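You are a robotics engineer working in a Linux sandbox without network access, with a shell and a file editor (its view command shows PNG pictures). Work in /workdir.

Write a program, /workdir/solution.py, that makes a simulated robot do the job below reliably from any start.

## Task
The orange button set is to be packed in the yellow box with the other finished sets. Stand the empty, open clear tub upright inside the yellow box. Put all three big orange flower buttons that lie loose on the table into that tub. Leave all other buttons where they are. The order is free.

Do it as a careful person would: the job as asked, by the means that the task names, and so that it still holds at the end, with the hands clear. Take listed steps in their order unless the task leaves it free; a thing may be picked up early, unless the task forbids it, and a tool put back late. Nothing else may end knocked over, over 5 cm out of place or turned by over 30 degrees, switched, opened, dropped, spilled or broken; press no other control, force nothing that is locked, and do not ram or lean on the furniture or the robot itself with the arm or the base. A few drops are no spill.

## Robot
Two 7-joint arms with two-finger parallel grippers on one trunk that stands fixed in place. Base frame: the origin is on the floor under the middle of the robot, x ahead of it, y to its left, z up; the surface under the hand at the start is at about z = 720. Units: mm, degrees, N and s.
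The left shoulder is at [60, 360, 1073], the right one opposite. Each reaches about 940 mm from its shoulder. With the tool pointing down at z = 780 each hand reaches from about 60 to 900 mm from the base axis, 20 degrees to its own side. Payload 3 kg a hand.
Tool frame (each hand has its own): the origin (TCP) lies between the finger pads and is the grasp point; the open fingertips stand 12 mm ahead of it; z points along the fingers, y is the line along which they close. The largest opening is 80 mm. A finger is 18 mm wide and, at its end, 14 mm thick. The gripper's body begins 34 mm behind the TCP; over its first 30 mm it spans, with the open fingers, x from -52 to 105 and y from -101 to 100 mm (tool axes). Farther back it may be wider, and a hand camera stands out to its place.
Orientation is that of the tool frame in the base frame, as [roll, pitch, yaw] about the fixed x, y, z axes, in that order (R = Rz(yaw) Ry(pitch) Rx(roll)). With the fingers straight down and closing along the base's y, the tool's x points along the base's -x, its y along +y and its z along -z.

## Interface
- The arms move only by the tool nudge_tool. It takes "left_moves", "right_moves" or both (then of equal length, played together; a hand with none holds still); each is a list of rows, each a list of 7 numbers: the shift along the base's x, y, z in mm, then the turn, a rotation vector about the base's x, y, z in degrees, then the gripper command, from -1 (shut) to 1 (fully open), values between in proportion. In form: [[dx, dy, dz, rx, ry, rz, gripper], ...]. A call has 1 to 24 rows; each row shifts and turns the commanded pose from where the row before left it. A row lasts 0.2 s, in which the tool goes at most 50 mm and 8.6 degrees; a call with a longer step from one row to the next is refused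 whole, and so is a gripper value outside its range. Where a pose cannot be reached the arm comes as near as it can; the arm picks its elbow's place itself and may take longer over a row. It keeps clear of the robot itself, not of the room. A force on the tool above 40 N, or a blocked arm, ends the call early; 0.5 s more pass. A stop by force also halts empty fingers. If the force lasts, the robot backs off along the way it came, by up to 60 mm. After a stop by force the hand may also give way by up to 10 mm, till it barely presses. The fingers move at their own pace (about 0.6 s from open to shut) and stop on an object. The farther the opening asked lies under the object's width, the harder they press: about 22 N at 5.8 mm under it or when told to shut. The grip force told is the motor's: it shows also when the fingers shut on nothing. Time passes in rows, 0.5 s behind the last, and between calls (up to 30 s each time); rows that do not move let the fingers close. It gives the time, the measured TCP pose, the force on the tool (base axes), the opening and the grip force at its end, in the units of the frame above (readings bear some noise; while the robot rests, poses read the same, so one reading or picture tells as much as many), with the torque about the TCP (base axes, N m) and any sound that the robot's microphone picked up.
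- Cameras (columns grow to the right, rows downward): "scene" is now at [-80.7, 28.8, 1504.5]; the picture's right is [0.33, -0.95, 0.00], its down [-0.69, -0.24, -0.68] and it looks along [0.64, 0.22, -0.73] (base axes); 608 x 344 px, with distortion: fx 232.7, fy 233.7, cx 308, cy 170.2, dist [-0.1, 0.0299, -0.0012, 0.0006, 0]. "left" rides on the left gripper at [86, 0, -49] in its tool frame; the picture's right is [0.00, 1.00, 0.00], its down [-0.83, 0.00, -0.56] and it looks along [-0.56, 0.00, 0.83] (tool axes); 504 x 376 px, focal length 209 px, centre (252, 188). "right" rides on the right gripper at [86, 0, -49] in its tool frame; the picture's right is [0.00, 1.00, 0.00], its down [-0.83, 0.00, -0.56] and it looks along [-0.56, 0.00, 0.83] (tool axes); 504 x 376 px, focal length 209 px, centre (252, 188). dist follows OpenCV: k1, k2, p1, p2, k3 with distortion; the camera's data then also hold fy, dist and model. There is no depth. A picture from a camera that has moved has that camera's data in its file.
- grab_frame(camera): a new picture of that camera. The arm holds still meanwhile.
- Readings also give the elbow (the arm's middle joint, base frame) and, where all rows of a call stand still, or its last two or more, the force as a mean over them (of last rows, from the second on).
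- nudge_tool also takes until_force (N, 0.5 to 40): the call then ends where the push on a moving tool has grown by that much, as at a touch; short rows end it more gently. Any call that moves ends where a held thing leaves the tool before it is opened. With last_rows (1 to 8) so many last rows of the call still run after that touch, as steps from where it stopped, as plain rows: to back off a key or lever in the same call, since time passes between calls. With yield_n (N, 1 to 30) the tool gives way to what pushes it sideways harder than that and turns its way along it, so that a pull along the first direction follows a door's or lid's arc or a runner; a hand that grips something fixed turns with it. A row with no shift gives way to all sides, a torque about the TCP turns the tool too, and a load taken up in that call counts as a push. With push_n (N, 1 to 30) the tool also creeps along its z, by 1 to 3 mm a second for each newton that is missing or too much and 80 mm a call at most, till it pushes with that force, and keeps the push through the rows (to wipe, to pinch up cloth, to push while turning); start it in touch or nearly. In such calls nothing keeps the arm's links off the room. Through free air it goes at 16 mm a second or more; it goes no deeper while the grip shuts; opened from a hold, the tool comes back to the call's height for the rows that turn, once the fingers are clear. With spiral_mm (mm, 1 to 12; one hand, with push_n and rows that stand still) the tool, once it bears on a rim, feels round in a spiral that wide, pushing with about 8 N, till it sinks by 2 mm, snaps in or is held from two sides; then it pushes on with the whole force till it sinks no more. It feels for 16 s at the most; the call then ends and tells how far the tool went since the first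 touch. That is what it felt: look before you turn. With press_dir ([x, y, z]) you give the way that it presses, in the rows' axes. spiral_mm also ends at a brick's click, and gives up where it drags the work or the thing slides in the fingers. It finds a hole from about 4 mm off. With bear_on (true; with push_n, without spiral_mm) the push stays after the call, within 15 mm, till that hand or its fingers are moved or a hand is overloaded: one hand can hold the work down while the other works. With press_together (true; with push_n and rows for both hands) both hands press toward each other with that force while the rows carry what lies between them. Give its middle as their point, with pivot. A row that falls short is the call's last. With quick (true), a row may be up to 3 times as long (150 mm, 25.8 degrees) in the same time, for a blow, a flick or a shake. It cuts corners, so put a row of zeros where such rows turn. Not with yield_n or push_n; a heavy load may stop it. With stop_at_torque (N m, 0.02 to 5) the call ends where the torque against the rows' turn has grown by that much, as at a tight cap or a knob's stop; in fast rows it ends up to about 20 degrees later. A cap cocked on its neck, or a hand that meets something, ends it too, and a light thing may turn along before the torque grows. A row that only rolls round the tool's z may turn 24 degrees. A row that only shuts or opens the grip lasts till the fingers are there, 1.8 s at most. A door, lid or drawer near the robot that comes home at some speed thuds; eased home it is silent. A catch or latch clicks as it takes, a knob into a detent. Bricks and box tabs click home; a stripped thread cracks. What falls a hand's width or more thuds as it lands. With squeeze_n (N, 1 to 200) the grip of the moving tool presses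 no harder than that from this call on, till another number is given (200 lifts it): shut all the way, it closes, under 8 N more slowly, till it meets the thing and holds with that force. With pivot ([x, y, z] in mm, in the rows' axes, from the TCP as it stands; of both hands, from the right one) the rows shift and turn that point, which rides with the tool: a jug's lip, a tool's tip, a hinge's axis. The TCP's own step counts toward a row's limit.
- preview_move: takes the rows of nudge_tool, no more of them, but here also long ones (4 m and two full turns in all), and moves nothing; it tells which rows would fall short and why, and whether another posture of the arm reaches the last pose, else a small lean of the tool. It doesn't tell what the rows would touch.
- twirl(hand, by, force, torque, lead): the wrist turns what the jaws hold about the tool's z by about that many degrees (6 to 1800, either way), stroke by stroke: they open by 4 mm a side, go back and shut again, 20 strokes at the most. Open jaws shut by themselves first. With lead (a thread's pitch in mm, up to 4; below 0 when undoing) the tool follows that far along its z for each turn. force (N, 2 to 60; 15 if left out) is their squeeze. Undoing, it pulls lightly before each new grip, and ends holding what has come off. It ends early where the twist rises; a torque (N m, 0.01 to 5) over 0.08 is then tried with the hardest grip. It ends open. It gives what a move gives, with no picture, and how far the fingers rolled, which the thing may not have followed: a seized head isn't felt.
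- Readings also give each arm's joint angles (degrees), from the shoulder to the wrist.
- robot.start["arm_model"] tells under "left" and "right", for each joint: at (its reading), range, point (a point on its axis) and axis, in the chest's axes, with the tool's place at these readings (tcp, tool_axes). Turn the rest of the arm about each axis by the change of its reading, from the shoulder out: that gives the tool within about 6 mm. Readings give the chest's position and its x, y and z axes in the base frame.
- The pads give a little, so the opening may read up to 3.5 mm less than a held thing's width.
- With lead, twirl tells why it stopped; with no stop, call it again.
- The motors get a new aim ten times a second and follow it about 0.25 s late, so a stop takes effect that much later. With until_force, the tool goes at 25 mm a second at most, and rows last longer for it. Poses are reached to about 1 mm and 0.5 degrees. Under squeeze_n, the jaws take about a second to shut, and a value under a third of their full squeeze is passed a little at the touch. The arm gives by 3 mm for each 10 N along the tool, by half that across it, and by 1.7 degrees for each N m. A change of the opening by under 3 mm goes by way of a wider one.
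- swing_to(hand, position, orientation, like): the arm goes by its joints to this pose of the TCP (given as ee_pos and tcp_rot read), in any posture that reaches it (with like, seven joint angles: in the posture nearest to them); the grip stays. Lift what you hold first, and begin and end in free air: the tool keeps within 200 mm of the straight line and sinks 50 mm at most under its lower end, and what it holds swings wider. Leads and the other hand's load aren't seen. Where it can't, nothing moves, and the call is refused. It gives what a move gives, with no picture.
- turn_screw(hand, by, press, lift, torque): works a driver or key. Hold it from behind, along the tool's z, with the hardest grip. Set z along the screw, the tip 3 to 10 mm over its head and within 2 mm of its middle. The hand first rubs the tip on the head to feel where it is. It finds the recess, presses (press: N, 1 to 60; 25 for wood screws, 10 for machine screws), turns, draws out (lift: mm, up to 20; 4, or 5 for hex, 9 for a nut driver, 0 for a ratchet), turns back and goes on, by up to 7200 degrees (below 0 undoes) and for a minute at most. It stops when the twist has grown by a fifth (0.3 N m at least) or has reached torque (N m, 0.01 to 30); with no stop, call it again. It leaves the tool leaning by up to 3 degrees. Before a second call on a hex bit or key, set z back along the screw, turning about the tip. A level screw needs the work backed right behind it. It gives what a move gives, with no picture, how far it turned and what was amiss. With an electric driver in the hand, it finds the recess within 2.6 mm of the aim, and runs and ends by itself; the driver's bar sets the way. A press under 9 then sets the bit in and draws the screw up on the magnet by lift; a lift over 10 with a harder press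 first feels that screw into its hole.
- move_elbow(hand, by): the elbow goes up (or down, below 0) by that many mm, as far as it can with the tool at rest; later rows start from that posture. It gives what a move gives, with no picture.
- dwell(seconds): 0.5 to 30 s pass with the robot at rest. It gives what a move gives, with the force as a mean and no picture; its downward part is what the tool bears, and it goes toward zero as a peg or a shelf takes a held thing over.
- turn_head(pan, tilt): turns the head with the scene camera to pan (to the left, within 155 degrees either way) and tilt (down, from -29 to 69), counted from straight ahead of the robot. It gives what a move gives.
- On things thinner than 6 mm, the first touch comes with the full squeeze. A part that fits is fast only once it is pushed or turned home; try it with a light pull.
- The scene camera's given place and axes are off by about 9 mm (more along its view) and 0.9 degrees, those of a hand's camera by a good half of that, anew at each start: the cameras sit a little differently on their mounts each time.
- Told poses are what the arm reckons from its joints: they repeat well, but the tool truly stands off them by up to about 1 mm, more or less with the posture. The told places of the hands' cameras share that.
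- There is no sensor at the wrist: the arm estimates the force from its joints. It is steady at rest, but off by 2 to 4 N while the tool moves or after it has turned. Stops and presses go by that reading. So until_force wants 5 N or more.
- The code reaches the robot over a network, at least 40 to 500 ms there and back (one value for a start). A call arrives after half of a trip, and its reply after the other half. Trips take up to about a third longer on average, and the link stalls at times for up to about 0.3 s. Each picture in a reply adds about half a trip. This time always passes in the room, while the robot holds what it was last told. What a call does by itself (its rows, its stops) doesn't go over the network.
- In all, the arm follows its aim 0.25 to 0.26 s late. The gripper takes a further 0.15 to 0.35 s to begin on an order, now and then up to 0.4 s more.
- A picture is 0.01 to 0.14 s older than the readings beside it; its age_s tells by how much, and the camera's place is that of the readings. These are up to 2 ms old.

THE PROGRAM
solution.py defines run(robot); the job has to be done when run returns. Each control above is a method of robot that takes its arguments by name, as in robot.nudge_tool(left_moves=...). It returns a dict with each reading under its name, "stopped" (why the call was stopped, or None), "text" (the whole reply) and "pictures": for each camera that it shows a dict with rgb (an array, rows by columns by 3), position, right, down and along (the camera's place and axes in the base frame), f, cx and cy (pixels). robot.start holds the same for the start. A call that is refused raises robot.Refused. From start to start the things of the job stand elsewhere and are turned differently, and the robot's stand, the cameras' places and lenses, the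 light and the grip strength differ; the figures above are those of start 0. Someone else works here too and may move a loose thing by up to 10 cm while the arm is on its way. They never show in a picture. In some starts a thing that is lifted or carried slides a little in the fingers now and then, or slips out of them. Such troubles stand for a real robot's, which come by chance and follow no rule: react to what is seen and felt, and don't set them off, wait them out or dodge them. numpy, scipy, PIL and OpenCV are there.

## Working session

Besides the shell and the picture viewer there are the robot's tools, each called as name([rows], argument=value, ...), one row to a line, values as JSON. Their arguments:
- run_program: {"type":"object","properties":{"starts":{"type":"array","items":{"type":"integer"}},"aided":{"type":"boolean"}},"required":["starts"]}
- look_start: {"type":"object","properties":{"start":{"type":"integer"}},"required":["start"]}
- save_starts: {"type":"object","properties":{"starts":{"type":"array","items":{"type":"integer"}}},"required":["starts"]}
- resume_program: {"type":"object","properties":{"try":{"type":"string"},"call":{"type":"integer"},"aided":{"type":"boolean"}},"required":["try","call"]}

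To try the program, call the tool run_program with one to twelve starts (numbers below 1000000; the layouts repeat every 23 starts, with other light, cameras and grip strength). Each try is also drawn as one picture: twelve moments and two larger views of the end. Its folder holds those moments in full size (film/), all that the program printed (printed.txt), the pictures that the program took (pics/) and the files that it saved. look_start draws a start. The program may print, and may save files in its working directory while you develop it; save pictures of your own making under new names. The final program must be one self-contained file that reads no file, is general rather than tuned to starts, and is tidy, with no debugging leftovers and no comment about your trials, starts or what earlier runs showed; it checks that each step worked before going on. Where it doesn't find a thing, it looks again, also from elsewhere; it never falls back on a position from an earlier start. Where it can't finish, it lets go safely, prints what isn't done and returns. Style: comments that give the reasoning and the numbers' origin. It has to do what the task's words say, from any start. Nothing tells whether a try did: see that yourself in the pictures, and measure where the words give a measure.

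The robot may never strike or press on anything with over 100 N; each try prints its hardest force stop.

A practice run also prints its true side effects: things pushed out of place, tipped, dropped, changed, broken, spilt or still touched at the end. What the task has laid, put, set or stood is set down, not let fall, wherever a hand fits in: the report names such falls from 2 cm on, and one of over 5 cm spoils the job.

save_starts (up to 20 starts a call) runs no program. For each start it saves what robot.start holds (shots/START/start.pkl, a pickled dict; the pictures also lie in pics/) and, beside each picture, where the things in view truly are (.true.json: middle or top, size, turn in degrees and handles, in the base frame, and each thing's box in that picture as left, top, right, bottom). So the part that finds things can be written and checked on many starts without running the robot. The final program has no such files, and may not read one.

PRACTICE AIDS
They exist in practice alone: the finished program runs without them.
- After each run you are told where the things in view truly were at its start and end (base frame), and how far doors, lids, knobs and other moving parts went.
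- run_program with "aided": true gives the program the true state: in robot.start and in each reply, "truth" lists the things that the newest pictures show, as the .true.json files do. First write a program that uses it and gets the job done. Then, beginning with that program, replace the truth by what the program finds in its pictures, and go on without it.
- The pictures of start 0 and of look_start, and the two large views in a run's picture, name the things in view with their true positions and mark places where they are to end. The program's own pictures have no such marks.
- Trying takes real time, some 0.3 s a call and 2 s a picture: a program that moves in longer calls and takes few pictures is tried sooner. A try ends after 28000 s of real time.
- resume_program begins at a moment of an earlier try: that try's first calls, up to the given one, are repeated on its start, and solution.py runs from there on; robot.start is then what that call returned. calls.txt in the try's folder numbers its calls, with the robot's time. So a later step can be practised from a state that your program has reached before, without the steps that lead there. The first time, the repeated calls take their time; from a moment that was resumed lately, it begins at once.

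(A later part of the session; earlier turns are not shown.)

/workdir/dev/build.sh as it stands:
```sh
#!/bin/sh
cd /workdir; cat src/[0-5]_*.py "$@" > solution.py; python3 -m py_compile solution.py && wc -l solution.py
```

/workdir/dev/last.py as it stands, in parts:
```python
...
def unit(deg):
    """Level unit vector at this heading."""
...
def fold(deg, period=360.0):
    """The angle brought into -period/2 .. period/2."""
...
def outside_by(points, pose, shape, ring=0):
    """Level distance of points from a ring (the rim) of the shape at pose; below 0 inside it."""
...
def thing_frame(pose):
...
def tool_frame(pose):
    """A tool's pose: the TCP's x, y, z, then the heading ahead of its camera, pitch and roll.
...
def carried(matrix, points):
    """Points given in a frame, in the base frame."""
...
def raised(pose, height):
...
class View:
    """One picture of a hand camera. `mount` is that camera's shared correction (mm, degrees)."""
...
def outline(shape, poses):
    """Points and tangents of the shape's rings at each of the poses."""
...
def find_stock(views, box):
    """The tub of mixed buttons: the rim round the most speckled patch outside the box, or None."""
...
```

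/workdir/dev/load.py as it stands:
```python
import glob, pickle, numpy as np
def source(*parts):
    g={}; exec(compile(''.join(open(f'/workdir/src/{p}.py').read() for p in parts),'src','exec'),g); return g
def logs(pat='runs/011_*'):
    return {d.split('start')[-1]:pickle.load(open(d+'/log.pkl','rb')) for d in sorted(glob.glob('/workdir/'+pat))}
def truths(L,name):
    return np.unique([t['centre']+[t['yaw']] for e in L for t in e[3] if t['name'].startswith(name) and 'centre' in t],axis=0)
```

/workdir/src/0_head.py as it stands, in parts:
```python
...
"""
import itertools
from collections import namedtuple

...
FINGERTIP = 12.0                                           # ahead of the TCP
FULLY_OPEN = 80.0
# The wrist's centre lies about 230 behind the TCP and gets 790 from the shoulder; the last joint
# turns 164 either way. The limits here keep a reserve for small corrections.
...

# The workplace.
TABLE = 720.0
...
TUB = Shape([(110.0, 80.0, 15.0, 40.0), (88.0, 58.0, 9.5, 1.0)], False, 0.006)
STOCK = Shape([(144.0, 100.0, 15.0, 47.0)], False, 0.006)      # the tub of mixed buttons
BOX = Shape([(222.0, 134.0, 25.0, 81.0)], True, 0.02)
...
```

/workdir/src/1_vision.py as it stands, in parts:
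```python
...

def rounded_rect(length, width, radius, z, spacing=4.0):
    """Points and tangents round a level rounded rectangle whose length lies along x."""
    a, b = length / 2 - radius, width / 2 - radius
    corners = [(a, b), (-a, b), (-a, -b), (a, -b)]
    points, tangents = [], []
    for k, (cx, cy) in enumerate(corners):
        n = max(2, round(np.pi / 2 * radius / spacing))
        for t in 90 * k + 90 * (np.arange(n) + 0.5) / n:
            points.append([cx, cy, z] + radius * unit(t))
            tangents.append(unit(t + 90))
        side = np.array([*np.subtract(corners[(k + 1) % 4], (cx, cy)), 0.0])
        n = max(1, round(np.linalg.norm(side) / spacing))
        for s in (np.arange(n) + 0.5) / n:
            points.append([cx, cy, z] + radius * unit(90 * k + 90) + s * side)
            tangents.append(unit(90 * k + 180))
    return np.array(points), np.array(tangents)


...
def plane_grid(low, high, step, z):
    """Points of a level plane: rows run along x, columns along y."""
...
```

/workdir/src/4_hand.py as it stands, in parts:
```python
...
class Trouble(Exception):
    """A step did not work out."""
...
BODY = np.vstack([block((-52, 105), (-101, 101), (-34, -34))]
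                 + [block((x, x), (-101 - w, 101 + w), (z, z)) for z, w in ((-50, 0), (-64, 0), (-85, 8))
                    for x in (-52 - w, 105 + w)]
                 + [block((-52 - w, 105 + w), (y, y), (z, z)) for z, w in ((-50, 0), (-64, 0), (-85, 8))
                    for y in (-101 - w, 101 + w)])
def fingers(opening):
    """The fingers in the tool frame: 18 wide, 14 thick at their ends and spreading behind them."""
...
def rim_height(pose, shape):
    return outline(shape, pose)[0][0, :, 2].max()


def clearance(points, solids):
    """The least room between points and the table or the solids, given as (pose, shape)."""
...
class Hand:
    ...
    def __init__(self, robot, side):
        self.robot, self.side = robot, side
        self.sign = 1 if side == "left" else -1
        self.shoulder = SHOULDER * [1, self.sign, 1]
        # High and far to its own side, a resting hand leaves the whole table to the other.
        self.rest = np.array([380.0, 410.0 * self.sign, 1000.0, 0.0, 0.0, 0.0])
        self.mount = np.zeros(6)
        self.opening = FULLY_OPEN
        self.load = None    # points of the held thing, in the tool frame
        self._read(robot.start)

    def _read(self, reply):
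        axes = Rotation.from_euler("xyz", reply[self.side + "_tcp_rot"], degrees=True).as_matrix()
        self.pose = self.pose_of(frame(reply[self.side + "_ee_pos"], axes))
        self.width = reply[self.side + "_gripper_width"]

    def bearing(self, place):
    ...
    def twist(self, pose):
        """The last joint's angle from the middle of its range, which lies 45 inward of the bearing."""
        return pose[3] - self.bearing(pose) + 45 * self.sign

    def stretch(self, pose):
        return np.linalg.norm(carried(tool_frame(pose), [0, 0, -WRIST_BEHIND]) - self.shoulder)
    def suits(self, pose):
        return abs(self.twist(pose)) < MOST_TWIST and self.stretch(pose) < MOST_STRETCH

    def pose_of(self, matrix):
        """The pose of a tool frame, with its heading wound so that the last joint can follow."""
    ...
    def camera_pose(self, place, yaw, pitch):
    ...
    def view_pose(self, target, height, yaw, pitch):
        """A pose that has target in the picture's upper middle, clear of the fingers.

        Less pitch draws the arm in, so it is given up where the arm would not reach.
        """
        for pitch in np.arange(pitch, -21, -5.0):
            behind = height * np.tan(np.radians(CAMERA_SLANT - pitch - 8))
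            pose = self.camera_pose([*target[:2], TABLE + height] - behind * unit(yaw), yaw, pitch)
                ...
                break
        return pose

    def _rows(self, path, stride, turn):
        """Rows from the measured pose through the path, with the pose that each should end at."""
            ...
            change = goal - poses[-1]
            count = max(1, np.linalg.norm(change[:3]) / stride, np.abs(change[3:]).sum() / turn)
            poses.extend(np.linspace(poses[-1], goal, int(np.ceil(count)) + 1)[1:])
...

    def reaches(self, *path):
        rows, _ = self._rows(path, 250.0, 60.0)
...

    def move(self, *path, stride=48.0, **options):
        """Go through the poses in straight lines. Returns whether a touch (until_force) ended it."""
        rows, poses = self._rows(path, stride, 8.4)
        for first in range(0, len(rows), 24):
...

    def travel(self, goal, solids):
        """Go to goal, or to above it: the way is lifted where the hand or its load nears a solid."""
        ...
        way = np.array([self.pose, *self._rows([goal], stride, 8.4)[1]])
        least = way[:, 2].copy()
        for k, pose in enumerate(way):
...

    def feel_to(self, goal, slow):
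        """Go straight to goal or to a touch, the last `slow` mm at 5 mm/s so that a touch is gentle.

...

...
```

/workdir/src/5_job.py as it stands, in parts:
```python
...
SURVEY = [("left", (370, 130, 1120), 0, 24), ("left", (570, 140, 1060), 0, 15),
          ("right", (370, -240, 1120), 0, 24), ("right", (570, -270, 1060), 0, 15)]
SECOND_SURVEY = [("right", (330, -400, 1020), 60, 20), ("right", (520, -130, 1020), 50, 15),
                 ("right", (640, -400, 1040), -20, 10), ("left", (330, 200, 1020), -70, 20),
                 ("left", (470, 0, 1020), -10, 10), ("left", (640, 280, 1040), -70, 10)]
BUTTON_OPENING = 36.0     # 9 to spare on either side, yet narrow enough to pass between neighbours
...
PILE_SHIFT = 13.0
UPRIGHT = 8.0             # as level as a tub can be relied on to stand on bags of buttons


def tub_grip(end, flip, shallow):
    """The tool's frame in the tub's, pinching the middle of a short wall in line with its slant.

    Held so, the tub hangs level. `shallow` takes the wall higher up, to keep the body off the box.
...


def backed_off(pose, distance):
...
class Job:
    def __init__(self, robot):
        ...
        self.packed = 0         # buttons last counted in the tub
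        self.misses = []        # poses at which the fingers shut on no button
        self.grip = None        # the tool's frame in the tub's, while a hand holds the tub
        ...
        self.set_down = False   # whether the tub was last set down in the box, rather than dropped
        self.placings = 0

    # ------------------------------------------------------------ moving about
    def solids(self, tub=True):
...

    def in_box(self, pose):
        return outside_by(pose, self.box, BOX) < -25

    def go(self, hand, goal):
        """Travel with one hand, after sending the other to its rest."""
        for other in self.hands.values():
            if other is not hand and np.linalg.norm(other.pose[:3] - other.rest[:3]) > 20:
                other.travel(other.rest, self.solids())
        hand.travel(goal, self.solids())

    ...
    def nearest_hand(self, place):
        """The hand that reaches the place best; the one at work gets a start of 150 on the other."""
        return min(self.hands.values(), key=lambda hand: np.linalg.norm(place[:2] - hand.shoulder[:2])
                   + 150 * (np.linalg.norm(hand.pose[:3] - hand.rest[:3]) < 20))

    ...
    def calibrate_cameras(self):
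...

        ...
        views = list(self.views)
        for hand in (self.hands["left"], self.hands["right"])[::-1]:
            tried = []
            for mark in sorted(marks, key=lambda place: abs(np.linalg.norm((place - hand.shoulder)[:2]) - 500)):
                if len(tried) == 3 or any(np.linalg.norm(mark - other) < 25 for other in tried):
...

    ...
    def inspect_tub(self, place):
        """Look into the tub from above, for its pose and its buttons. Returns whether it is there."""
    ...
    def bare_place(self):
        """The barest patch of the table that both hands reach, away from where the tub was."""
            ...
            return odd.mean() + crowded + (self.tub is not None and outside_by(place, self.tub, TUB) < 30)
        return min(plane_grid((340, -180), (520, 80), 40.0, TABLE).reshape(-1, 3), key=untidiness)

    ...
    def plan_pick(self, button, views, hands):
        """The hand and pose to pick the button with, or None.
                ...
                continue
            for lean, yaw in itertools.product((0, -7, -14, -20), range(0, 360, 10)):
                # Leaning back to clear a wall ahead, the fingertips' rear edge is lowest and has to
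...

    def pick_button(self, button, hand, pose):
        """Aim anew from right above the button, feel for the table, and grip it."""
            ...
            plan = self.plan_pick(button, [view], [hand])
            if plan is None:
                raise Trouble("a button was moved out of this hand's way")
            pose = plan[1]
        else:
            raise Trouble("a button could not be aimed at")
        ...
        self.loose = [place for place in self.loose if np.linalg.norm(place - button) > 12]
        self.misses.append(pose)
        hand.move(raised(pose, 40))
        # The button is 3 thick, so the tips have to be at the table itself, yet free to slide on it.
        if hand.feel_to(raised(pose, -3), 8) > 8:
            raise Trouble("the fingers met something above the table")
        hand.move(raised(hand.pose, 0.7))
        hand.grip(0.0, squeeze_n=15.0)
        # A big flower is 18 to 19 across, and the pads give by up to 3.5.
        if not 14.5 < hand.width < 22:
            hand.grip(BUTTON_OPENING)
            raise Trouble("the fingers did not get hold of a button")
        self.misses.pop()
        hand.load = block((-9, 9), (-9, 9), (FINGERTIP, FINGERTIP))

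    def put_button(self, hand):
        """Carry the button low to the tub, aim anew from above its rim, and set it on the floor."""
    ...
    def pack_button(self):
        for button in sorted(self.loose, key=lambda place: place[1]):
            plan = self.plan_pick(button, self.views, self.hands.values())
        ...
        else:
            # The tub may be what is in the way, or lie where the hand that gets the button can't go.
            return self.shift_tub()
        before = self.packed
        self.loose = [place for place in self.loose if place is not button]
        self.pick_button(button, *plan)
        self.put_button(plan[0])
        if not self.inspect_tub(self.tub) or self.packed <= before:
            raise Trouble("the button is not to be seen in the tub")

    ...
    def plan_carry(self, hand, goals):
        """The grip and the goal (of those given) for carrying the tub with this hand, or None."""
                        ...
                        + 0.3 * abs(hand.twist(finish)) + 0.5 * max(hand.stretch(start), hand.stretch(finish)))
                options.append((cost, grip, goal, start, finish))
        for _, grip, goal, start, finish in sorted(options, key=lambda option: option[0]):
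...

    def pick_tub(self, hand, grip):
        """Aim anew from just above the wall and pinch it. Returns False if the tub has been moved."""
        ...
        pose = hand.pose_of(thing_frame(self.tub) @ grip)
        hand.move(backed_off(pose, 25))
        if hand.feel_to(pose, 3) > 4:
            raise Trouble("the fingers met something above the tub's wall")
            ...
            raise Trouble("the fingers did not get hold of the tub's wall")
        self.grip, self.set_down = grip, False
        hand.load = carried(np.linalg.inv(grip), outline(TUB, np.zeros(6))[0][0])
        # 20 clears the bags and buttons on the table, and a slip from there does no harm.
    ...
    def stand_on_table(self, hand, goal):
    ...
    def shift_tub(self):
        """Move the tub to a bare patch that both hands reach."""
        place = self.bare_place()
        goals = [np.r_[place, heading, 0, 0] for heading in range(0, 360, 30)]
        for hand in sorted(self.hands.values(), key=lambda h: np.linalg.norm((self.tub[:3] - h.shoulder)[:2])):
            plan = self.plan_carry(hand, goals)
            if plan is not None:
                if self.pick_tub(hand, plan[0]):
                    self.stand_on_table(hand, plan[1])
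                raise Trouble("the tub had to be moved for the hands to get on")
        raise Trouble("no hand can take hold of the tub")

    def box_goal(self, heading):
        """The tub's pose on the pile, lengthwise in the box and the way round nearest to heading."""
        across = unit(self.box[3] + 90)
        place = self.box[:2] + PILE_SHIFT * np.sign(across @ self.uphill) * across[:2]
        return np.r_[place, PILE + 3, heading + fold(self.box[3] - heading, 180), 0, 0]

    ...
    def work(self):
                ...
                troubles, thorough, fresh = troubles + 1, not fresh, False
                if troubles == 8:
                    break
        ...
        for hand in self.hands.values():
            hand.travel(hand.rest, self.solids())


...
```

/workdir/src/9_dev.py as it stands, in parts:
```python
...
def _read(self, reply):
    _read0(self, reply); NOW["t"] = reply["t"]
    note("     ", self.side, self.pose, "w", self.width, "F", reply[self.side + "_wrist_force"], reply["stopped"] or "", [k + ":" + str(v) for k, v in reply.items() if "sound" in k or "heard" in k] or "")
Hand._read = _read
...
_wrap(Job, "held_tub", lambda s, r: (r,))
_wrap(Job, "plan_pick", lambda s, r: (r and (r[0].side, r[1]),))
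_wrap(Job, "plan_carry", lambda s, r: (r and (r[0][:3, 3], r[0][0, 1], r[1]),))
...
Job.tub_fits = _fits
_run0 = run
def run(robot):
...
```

```bash
cd /workdir; python3 - <<'E'
import pickle,glob
for f in glob.glob('runs/012_*/log.pkl'):
    S={str(t) for e in pickle.load(open(f,'rb')) for t in e['truth'] if 'mixed' in t['name']}; print(S)
import re
def sub(path, pairs):
    s=open(path).read()
    for a,b in pairs:
        assert s.count(a)==1,(path,a,s.count(a)); s=s.replace(a,b)
    open(path,'w').write(s)
def cut(path,a,b,new):
    s=open(path).read(); i=s.index(a); j=s.index(b,i); open(path,'w').write(s[:i]+new+s[j:])
cut('src/0_head.py',"# The wrist's centre","# The workplace.",'''# The wrist lies about 230 behind the TCP. It gets 790 from the shoulder, and the elbow is folded
# shut once it is within 300 of the shoulder's upright; the last joint turns 164 either way. The
# limits here keep a reserve for small corrections.
WRIST_BEHIND, MOST_STRETCH, LEAST_RADIUS, MOST_TWIST = 230.0, 780.0, 335.0, 145.0

''')
sub('src/0_head.py',[("(144.0, 100.0, 15.0, 47.0)","(144.0, 100.0, 15.0, 49.0)")])
H='src/4_hand.py'
sub(H,[("np.array([380.0, 410.0 * self.sign, 1000.0, 0.0, 0.0, 0.0])","np.array([460.0, 480.0 * self.sign, 1000.0, 0.0, 0.0, 0.0])"),
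("        self.width = reply[self.side + \"_gripper_width\"]\n","        self.width, self.joints = reply[self.side + \"_gripper_width\"], reply[self.side + \"_joint angles\"]\n\n    def resting(self):\n        return np.linalg.norm(self.pose[:3] - self.rest[:3]) < 20\n\n    def radius(self, place):\n        return np.linalg.norm(place[:2] - self.shoulder[:2])\n"),
("        return abs(self.twist(pose)) < MOST_TWIST and self.stretch(pose) < MOST_STRETCH\n",
"        wrist = carried(tool_frame(pose), [0, 0, -WRIST_BEHIND])\n        return abs(self.twist(pose)) < MOST_TWIST and self.stretch(pose) < MOST_STRETCH and self.radius(wrist) > LEAST_RADIUS\n"),
("""                break
        return pose
""","""                break
        wrist = carried(tool_frame(pose), [0, 0, -WRIST_BEHIND])
        pose[:3] += max(0.0, LEAST_RADIUS + 10 - self.radius(wrist)) * unit(self.bearing(wrist))
        return pose
"""),
("Less pitch draws the arm in, so it is given up where the arm would not reach.","Less pitch draws the arm in, so it is given up where the arm would not reach; too near the\n        shoulder, the camera moves out a little."),
("def _rows(self, path, stride, turn):","def _rows(self, path, stride):"),
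("np.abs(change[3:]).sum() / turn)","np.abs(change[3:]).sum() / 8.5)"),
("self._rows(path, stride, 8.4)","self._rows(path, stride)"),
("stride=48.0, **options","stride=49.0, **options"),
])
cut(H,"    def reaches(","    def move(","")
cut(H,"    def travel(","        least = way[:, 2].copy()",'''    def _arc(self, goal, stride):
        """Poses a row apart to goal, on a curve round the shoulder that neither folds nor winds the arm."""
        a, b = (np.r_[self.radius(pose), self.bearing(pose), pose[2:]] for pose in (self.pose, goal))
        length = np.linalg.norm((b - a)[:3] * [1, np.radians(max(a[0], b[0])), 1])
        way = np.linspace(a, b, 2 + int(max(length / stride, np.abs(b - a)[3:].sum() / 8.2)))
        way[:, :2] = [self.shoulder[:2] + radius * unit(bearing)[:2] for radius, bearing in way[:, :2]]
        return way

    def travel(self, goal, solids):
        """Go to goal, or to above it: the way is lifted where the hand or its load nears a solid."""
        way = self._arc(goal, 47.0 if self.load is None else 32.0)
        own = np.vstack([BODY, fingers(self.opening)] + ([] if self.load is None else [self.load]))
''')
sub(H,[("    def feel_to(",'''    def retire(self, solids):
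        """Go to the rest, and there swing the arm back into its plain posture if it has left it."""
        try:
            self.travel(self.rest, solids)
        except Trouble:
            # A swing may dip by 50, so it needs free air under the hand.
            if self.pose[2] < TABLE + 100:
                raise
        if not self.resting() or max(abs(self.joints[2]), abs(self.joints[4])) > 40:
            turn = self.sign * self.bearing(self.rest)
            self._read(self.robot.swing_to(hand=self.side, position=self.rest[:3].tolist(), orientation=[180, 0, 180],
                                           like=[-turn, -20.0, 0.0, 150.0, 0.0, 50.0, -turn]))

    def feel_to(''')])
J='src/5_job.py'
sub(J,[("""            if other is not hand and np.linalg.norm(other.pose[:3] - other.rest[:3]) > 20:
                other.travel(other.rest, self.solids())
""","""            if other is not hand and not other.resting():
                other.retire(self.solids())
"""),
("""        return min(self.hands.values(), key=lambda hand: np.linalg.norm(place[:2] - hand.shoulder[:2])
                   + 150 * (np.linalg.norm(hand.pose[:3] - hand.rest[:3]) < 20))""",
"""        return min(self.hands.values(), key=lambda hand: abs(hand.radius(place) - 480) + 150 * hand.resting())"""),
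("abs(np.linalg.norm((place - hand.shoulder)[:2]) - 500)","abs(hand.radius(place) - 500)"),
("(self.hands[\"left\"], self.hands[\"right\"])[::-1]","(self.hands[\"right\"], self.hands[\"left\"])"),
("# poses at which the fingers shut on no button","# poses of the grasps that failed"),
("        self.placings = 0\n","        self.placings = self.shifts = 0\n"),
("    def in_box(self","""    def missed(self, pose):
        \"\"\"How often a grasp like this one has failed.\"\"\"
        return sum(np.linalg.norm(miss[:2] - pose[:2]) < 15 and abs(fold(miss[3] - pose[3], 180)) < 30
                   for miss in self.misses)

    def in_box(self"""),
])
cut(J,"            for lean, yaw in itertools.product(","    def pick_button",'''            for lean, yaw in itertools.product((0, 4, -4, 8, -8, 14, -14, -20), range(0, 360, 10)):
                # Leaning, the fingertips are lowest at one edge, which then has to meet the button.
                matrix = tool_frame([0, 0, 0, yaw, lean, 0])
                low = carried(matrix, [-9.0 * np.sign(lean), 0, FINGERTIP])[2]
                aim = carried(matrix, [np.clip(-0.5 * lean, -5, 5), 0, FINGERTIP])
                matrix[:3, 3] = [*(button - aim)[:2], TABLE - low]
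                pose, tips = hand.pose_of(matrix), carried(matrix, fingers(BUTTON_OPENING))
                if (not hand.suits(pose) or clearance(carried(matrix, BODY), self.solids()) < 4
                        or any(outside_by(tips, *solid).min() < 3 for solid in self.solids())):
                    continue
                under = (np.abs((grid - pose[:3]) @ unit(yaw)) < 12) & (np.abs((grid - button) @ unit(yaw + 90)) < 35)
                cost = (6000 * np.mean(odd[under] ** 2) + 8 * abs(lean) + 300 * self.missed(pose) + 40 * hand.resting()
                        + 0.3 * abs(pose[3] - release[3]) + 0.3 * abs(hand.twist(pose))
                        + 0.2 * (hand.stretch(pose) + hand.stretch(release)))
                options.append((cost, hand, pose))
        return min(options, key=lambda option: option[0])[1:] if options else None

''')
cut(J,"        self.misses.append(pose)\n        hand.move(raised(pose, 40))","        hand.move(raised(hand.pose, 0.7))",'''        # The button is 3 thick, so the tips have to be at the table itself, yet free to slide on it.
        # A touch 2.4 too high is a finger on another button, unless it comes again from another side.
        allowed = 2.4 + 3 * any(np.linalg.norm(miss[:2] - pose[:2]) < 15 for miss in self.misses)
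        self.misses.append(pose)
        hand.move(raised(pose, 25))
        hand.feel_to(raised(pose, -3), 8)
        if hand.pose[2] - pose[2] > allowed:
            raise Trouble("the fingers met something above the table")
''')
cut(J,"                options.append((cost, grip, goal, start, finish))","    def pick_tub",'''                options.append((cost + 300 * self.missed(start), grip, goal))
        return min(options, key=lambda option: option[0])[1:] if options else None

''')
sub(J,[("        hand.move(backed_off(pose, 25))\n","        self.misses.append(pose)\n        hand.move(backed_off(pose, 25))\n"),
("        self.grip, self.set_down = grip, False\n","        self.misses.pop()\n        self.grip, self.set_down = grip, False\n")])
cut(J,"        place = self.bare_place()\n        goals","    def box_goal",'''        place = self.bare_place()
        goals = [np.r_[place, heading, 0, 0] for heading in range(0, 360, 30)]
        for hand in sorted(self.hands.values(), key=lambda hand: abs(hand.radius(self.tub) - 520)):
            plan = self.plan_carry(hand, goals)
            if plan is not None:
                break
        else:
            raise Trouble("no hand can take hold of the tub")
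        if self.pick_tub(hand, plan[0]):
            self.shifts += 1
            self.stand_on_table(hand, plan[1])
        if not self.inspect_tub(self.tub):
            raise Trouble("the tub is no longer where it was seen")

''')
sub(J,[("""            # The tub may be what is in the way, or lie where the hand that gets the button can't go.
            return self.shift_tub()
""","""            # The tub may be what is in the way, or stand where the hand that gets the button can't go.
            if self.shifts < 2:
                return self.shift_tub()
            self.loose = []
            return None
"""),
("        if plan is None:\n            return self.shift_tub()\n","        if plan is None:\n            self.placings += 1\n            return self.shift_tub()\n"),
("if troubles == 8:","if troubles == MOST_TROUBLES:"),
("            hand.travel(hand.rest, self.solids())\n","            hand.retire(self.solids())\n"),
("UPRIGHT = 8.0 ","MOST_TROUBLES = 8\nUPRIGHT = 8.0 "),
])
sub('src/9_dev.py',[('"w", self.width, "F", reply[self.side + "_wrist_force"], reply["stopped"] or ""','"w", self.width, "q", np.round(self.joints).astype(int), (reply["stopped"] or "")[:60]'),("_run0 = run","MOST_TROUBLES = 3\n_run0 = run")])
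E
cat > dev/t_plan.py <<'E'
from load import *; import time, json
globals().update(source('0_head','1_vision','2_calib','3_outline','4_hand','5_job'))
np.set_printoptions(suppress=True,precision=0,linewidth=200)
class R: start=pickle.load(open('/workdir/shots/0/start.pkl','rb'))
j=Job(R)
for side,p,y,pi in SURVEY+SECOND_SURVEY:
    h=j.hands[side]; q=h.camera_pose(np.array(p,float),y,pi); print(side,q,h.suits(q),round(h.stretch(q)),round(h.twist(q)))
M=pickle.load(open('mounts.pkl','rb'))
for s,L in logs().items():
    j=Job(R); j.views=[View(p,M[s][c],80) for tag,c,p,T,st in L if tag in('s1','s2')]
    b=truths(L,'yellow box')[0]; j.box=np.r_[b[:2],720,fold(b[3]+90,180),0,0]; t=truths(L,'sorting')[0]; j.tub=np.r_[t[:2],720,t[3]+90,0,0]
    j.stock=find_stock(j.views,j.box); j.uphill=unit(90); t0=time.time()
    print(s,j.tub[[0,1,3]],'bare',j.bare_place())
    for b in truths(L,'20 mm')[:,:3]:
        r=j.plan_pick(b,j.views,j.hands.values()); print('   ',b,r and (r[0].side,r[1]))
    r=j.plan_carry(j.hands['left'],[j.box_goal(0),j.box_goal(180)]); h=j.hands['left']
    print('   carry',r and [h.pose_of(thing_frame(p)@r[0]) for p in (j.tub,r[1])],round(time.time()-t0,1))
E
cd dev; python3 t_plan.py
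```

```text
{"{'name': 'mixed button tub', 'centre': [643.0, -517.0, 745.0], 'size': [94.0, 146.0, 46.0], 'yaw': -93.0, 'tilt': 0, 'foot_top_z': [722.0, 768.0]}"}
set()
left [ 429.  130. 1040.    0.   24.    0.] True 546 77
left [640. 140. 990.  -0.  15.   0.] True 691 66
right [ 429. -240. 1040.    0.   24.    0.] True 509 -63
right [ 640. -270.  990.    0.   15.    0.] True 661 -54
right [ 362. -345.  945.   60.   20.    0.] True 362 12
right [565. -76. 950.  50.  15.   0.] True 643 -24
right [ 712. -426.  977.  -20.   10.    0.] True 706 -59
left [352. 140. 945. -70.  20.   0.] True 443 12
left [545. -13. 957. -10.  10.   0.] True 657 73
left [666. 208. 977. -70.  10.   0.] True 661 -11
1 [348. -41.  77.] bare [ 460. -180.  720.]
    [378. 168. 722.] ('left', array([378., 168., 732., -80.,   0.,   0.]))
    [ 441. -252.  722.] ('right', array([ 441., -252.,  732.,  110.,    0.,    0.]))
    [ 532. -426.  722.] ('right', array([ 533., -428.,  733.,  110.,    8.,    0.]))
   carry [array([336., -92., 760., -13.,   0.,  -9.]), array([615., 114., 780., -87.,   0.,  -9.])] 6.6
11 [ 369. -106.  -16.] bare [380.  20. 720.]
    [212.   2. 722.] ('right', array([212.,   2., 732.,  20.,   0.,   0.]))
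    [317. 111. 722.] ('left', array([ 317.,  111.,  732., -100.,    0.,    0.]))
    [ 538. -128.  722.] ('right', array([ 538., -128.,  732.,  110.,    0.,    0.]))
   carry [array([ 319.,  -92.,  760., -106.,    0.,   -9.]), array([565., 214., 780., -87.,   0.,  -9.])] 10.3
14 [ 282. -161.  249.] bare [ 500. -140.  720.]
    [497.  38. 722.] ('left', array([499.,  39., 734.,  20., -14.,   0.]))
    [ 574. -240.  722.] ('left', array([ 576., -241.,  733., -200.,    8.,    0.]))
    [ 596. -388.  722.] None
   carry [array([ 301., -112.,  760., -201.,    0.,   -9.]), array([592., 134., 780., -87.,   0.,  -9.])] 1.9
3 [417.  14. -21.] bare [ 380. -180.  720.]
    [245. -46. 722.] ('right', array([245., -46., 732.,   0.,   0.,   0.]))
    [382. 141. 722.] ('left', array([382., 141., 732., -20.,   0.,   0.]))
    [446. -82. 722.] ('right', array([446., -82., 732.,  90.,   0.,   0.]))
   carry [array([ 368.,   33.,  760., -111.,    0.,   -9.]), array([537., 179., 780., -86.,   0.,  -9.])] 7.0
4 [ 422. -212.   18.] bare [420.  20. 720.]
    [435. 119. 722.] ('right', array([435., 119., 732., 110.,   0.,   0.]))
    [ 449. -358.  722.] ('right', array([ 449., -358.,  732.,   60.,    0.,    0.]))
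    [ 744. -253.  722.] ('right', array([ 744., -253.,  732.,   90.,    0.,    0.]))
   carry [array([ 373., -228.,  760.,  -72.,    0.,   -9.]), array([619., 187., 780., -88.,  -0.,  -9.])] 7.8
6 [229.  44.  69.] bare [ 380. -100.  720.]
    [335.  38. 722.] ('left', array([335.,  38., 732., -70.,   0.,   0.]))
    [512. -87. 722.] ('left', array([512., -87., 732., -70.,   0.,   0.]))
    [ 523. -231.  722.] ('right', array([ 523., -231.,  732.,  110.,    0.,    0.]))
   carry [array([210.,  -5., 760., -21.,   0.,  -9.]), array([565., 214., 780., -87.,   0.,  -9.])] 9.5
7 [536. -35. 243.] bare [380.  20. 720.]
    [431. -71. 722.] ('right', array([431., -71., 732., 140.,   0.,   0.]))
    [ 436. -243.  722.] ('right', array([ 436., -243.,  732.,   90.,    0.,    0.]))
    [ 511. -149.  722.] ('right', array([ 511., -149.,  732.,  160.,    0.,    0.]))
   carry [array([512., -81., 760., -27.,   0.,  -9.]), array([665., 164., 780., -87.,   0.,  -9.])] 13.4
9 [ 545. -214.  141.] bare [380. -20. 720.]
    [ 330. -212.  722.] ('left', array([ 330., -212.,  732.,  -70.,    0.,    0.]))
    [ 356. -128.  722.] ('right', array([ 356., -128.,  732.,  110.,    0.,    0.]))
    [401.  73. 722.] ('right', array([401.,  73., 732.,  90.,   0.,   0.]))
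   carry [array([ 505., -181.,  760., -129.,    0.,   -9.]), array([615., 114., 780., -87.,   0.,  -9.])] 8.4
```

```bash
cd /workdir; cat > dev/ed.py <<'E'
def sub(path, pairs):
    path='/workdir/src/'+path; s=open(path).read()
    for a,b in pairs:
        assert s.count(a)==1,(path,a,s.count(a)); s=s.replace(a,b)
    open(path,'w').write(s)
def cut(path,a,b,new):
    path='/workdir/src/'+path; s=open(path).read(); i=s.index(a); j=s.index(b,i); open(path,'w').write(s[:i]+new+s[j:])
E
cd dev; python3 - <<'E'
from ed import *
sub('0_head.py',[("(144.0, 100.0, 15.0, 49.0)","(146.0, 94.0, 15.0, 48.0)"),("import itertools\n","import functools\nimport itertools\n")])
sub('1_vision.py',[("def rounded_rect(","@functools.lru_cache(maxsize=None)\ndef rounded_rect(")])
sub('4_hand.py',[("    return outline(shape, pose)[0][0, :, 2].max()\n","    length, width, _, height = shape.rings[0]\n    return pose[2] + height + np.abs(np.sin(np.radians(pose[4:]))) @ [length / 2, width / 2]\n")])
cut('5_job.py',"        for button in sorted(self.loose, key=lambda place: place[1]):","        before = self.packed\n",'''        plans = [self.plan_pick(button, self.views, self.hands.values()) for button in self.loose]
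        if None in plans and self.shifts < 2 and not self.set_down:
            # The tub may be what is in the way, or stand where the hand that gets the button can't go.
            return self.shift_tub()
        self.loose = [button for button, plan in zip(self.loose, plans) if plan is not None]
        if not self.loose:
            return None
        plans = [plan for plan in plans if plan is not None]
        easiest = min(range(len(plans)), key=lambda k: plans[k].cost)
        button, plan = self.loose.pop(easiest), plans[easiest]
''')
sub('5_job.py',[("""        self.loose = [place for place in self.loose if place is not button]
        self.pick_button(button, *plan)
        self.put_button(plan[0])
""","""        self.pick_button(button, plan.hand, plan.pose)
        self.put_button(plan.hand)
"""),("                options.append((cost, hand, pose))\n        return min(options, key=lambda option: option[0])[1:] if options else None\n",
"                options.append(Pick(cost, hand, pose))\n        return min(options, key=lambda option: option.cost, default=None)\n"),
("            pose = plan[1]\n","            pose = plan.pose\n"),
("\n\ndef tub_grip","\nPick = namedtuple(\"Pick\", \"cost hand pose\")\n\n\ndef tub_grip"),
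("plane_grid((340, -180), (520, 80), 40.0, TABLE)","plane_grid((380, -140), (520, 80), 40.0, TABLE)")])
sub('9_dev.py',[("r and (r[0].side, r[1]),","r and (round(r.cost), r.hand.side, r.pose),")])
E
sed -i 's/r and (r\[0\].side,r\[1\])/r and (round(r.cost),r.hand.side,r.pose)/' t_plan.py; python3 t_plan.py | grep carry | cut -c1-150 | head -3; python3 t_scene.py | cut -c1-70; cd ..; dev/build.sh src/9_dev.py
```

```text
   carry [array([336., -92., 760., -13.,   0.,  -9.]), array([615., 114., 780., -87.,   0.,  -9.])] 1.1
   carry [array([ 319.,  -92.,  760., -106.,    0.,   -9.]), array([565., 214., 780., -87.,   0.,  -9.])] 1.3
   carry [array([ 301., -112.,  760., -201.,    0.,   -9.]), array([592., 134., 780., -87.,   0.,  -9.])] 0.4
1 [ 641.4 -517.4  720.    -2.6    0.     0. ] 0.8 high 3.0 1.0 [1.0, 1
11 [ 592.6 -415.9  720.    -2.2    0.     0. ] 0.85 high 3.0 1.0 [1.0,
   false ('start', 'right') [ 886.2 -416.8  722. ] 24.5 0.38 220.0
14 [ 643.  -517.3  720.    -2.3    0.     0. ] 0.83 high 2.0 -1.0 [-1.
3 [ 642.6 -466.7  720.    -2.9    0.     0. ] 0.81 high 4.0 -1.0 [-1.0
4 [ 690.7 -465.4  720.    -2.8    0.     0. ] 0.9 high 2.0 1.0 [1.0, 1
6 [ 591.9 -416.6  720.    -2.3    0.     0. ] 0.77 high 3.0 1.0 [1.0, 
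   false ('start', 'right') [ 867.7 -442.7  722. ] 21.8 0.3 204.0
   false ('start', 'right') [ 884.1 -418.1  722. ] 24.2 0.36 219.0
7 [ 691.6 -466.9  720.    -3.4    0.     0. ] 0.72 high 3.0 1.0 [1.0, 
9 [ 643.  -517.   720.    -2.4    0.     0. ] 0.77 high 3.0 1.0 [1.0, 
1214 solution.py
```

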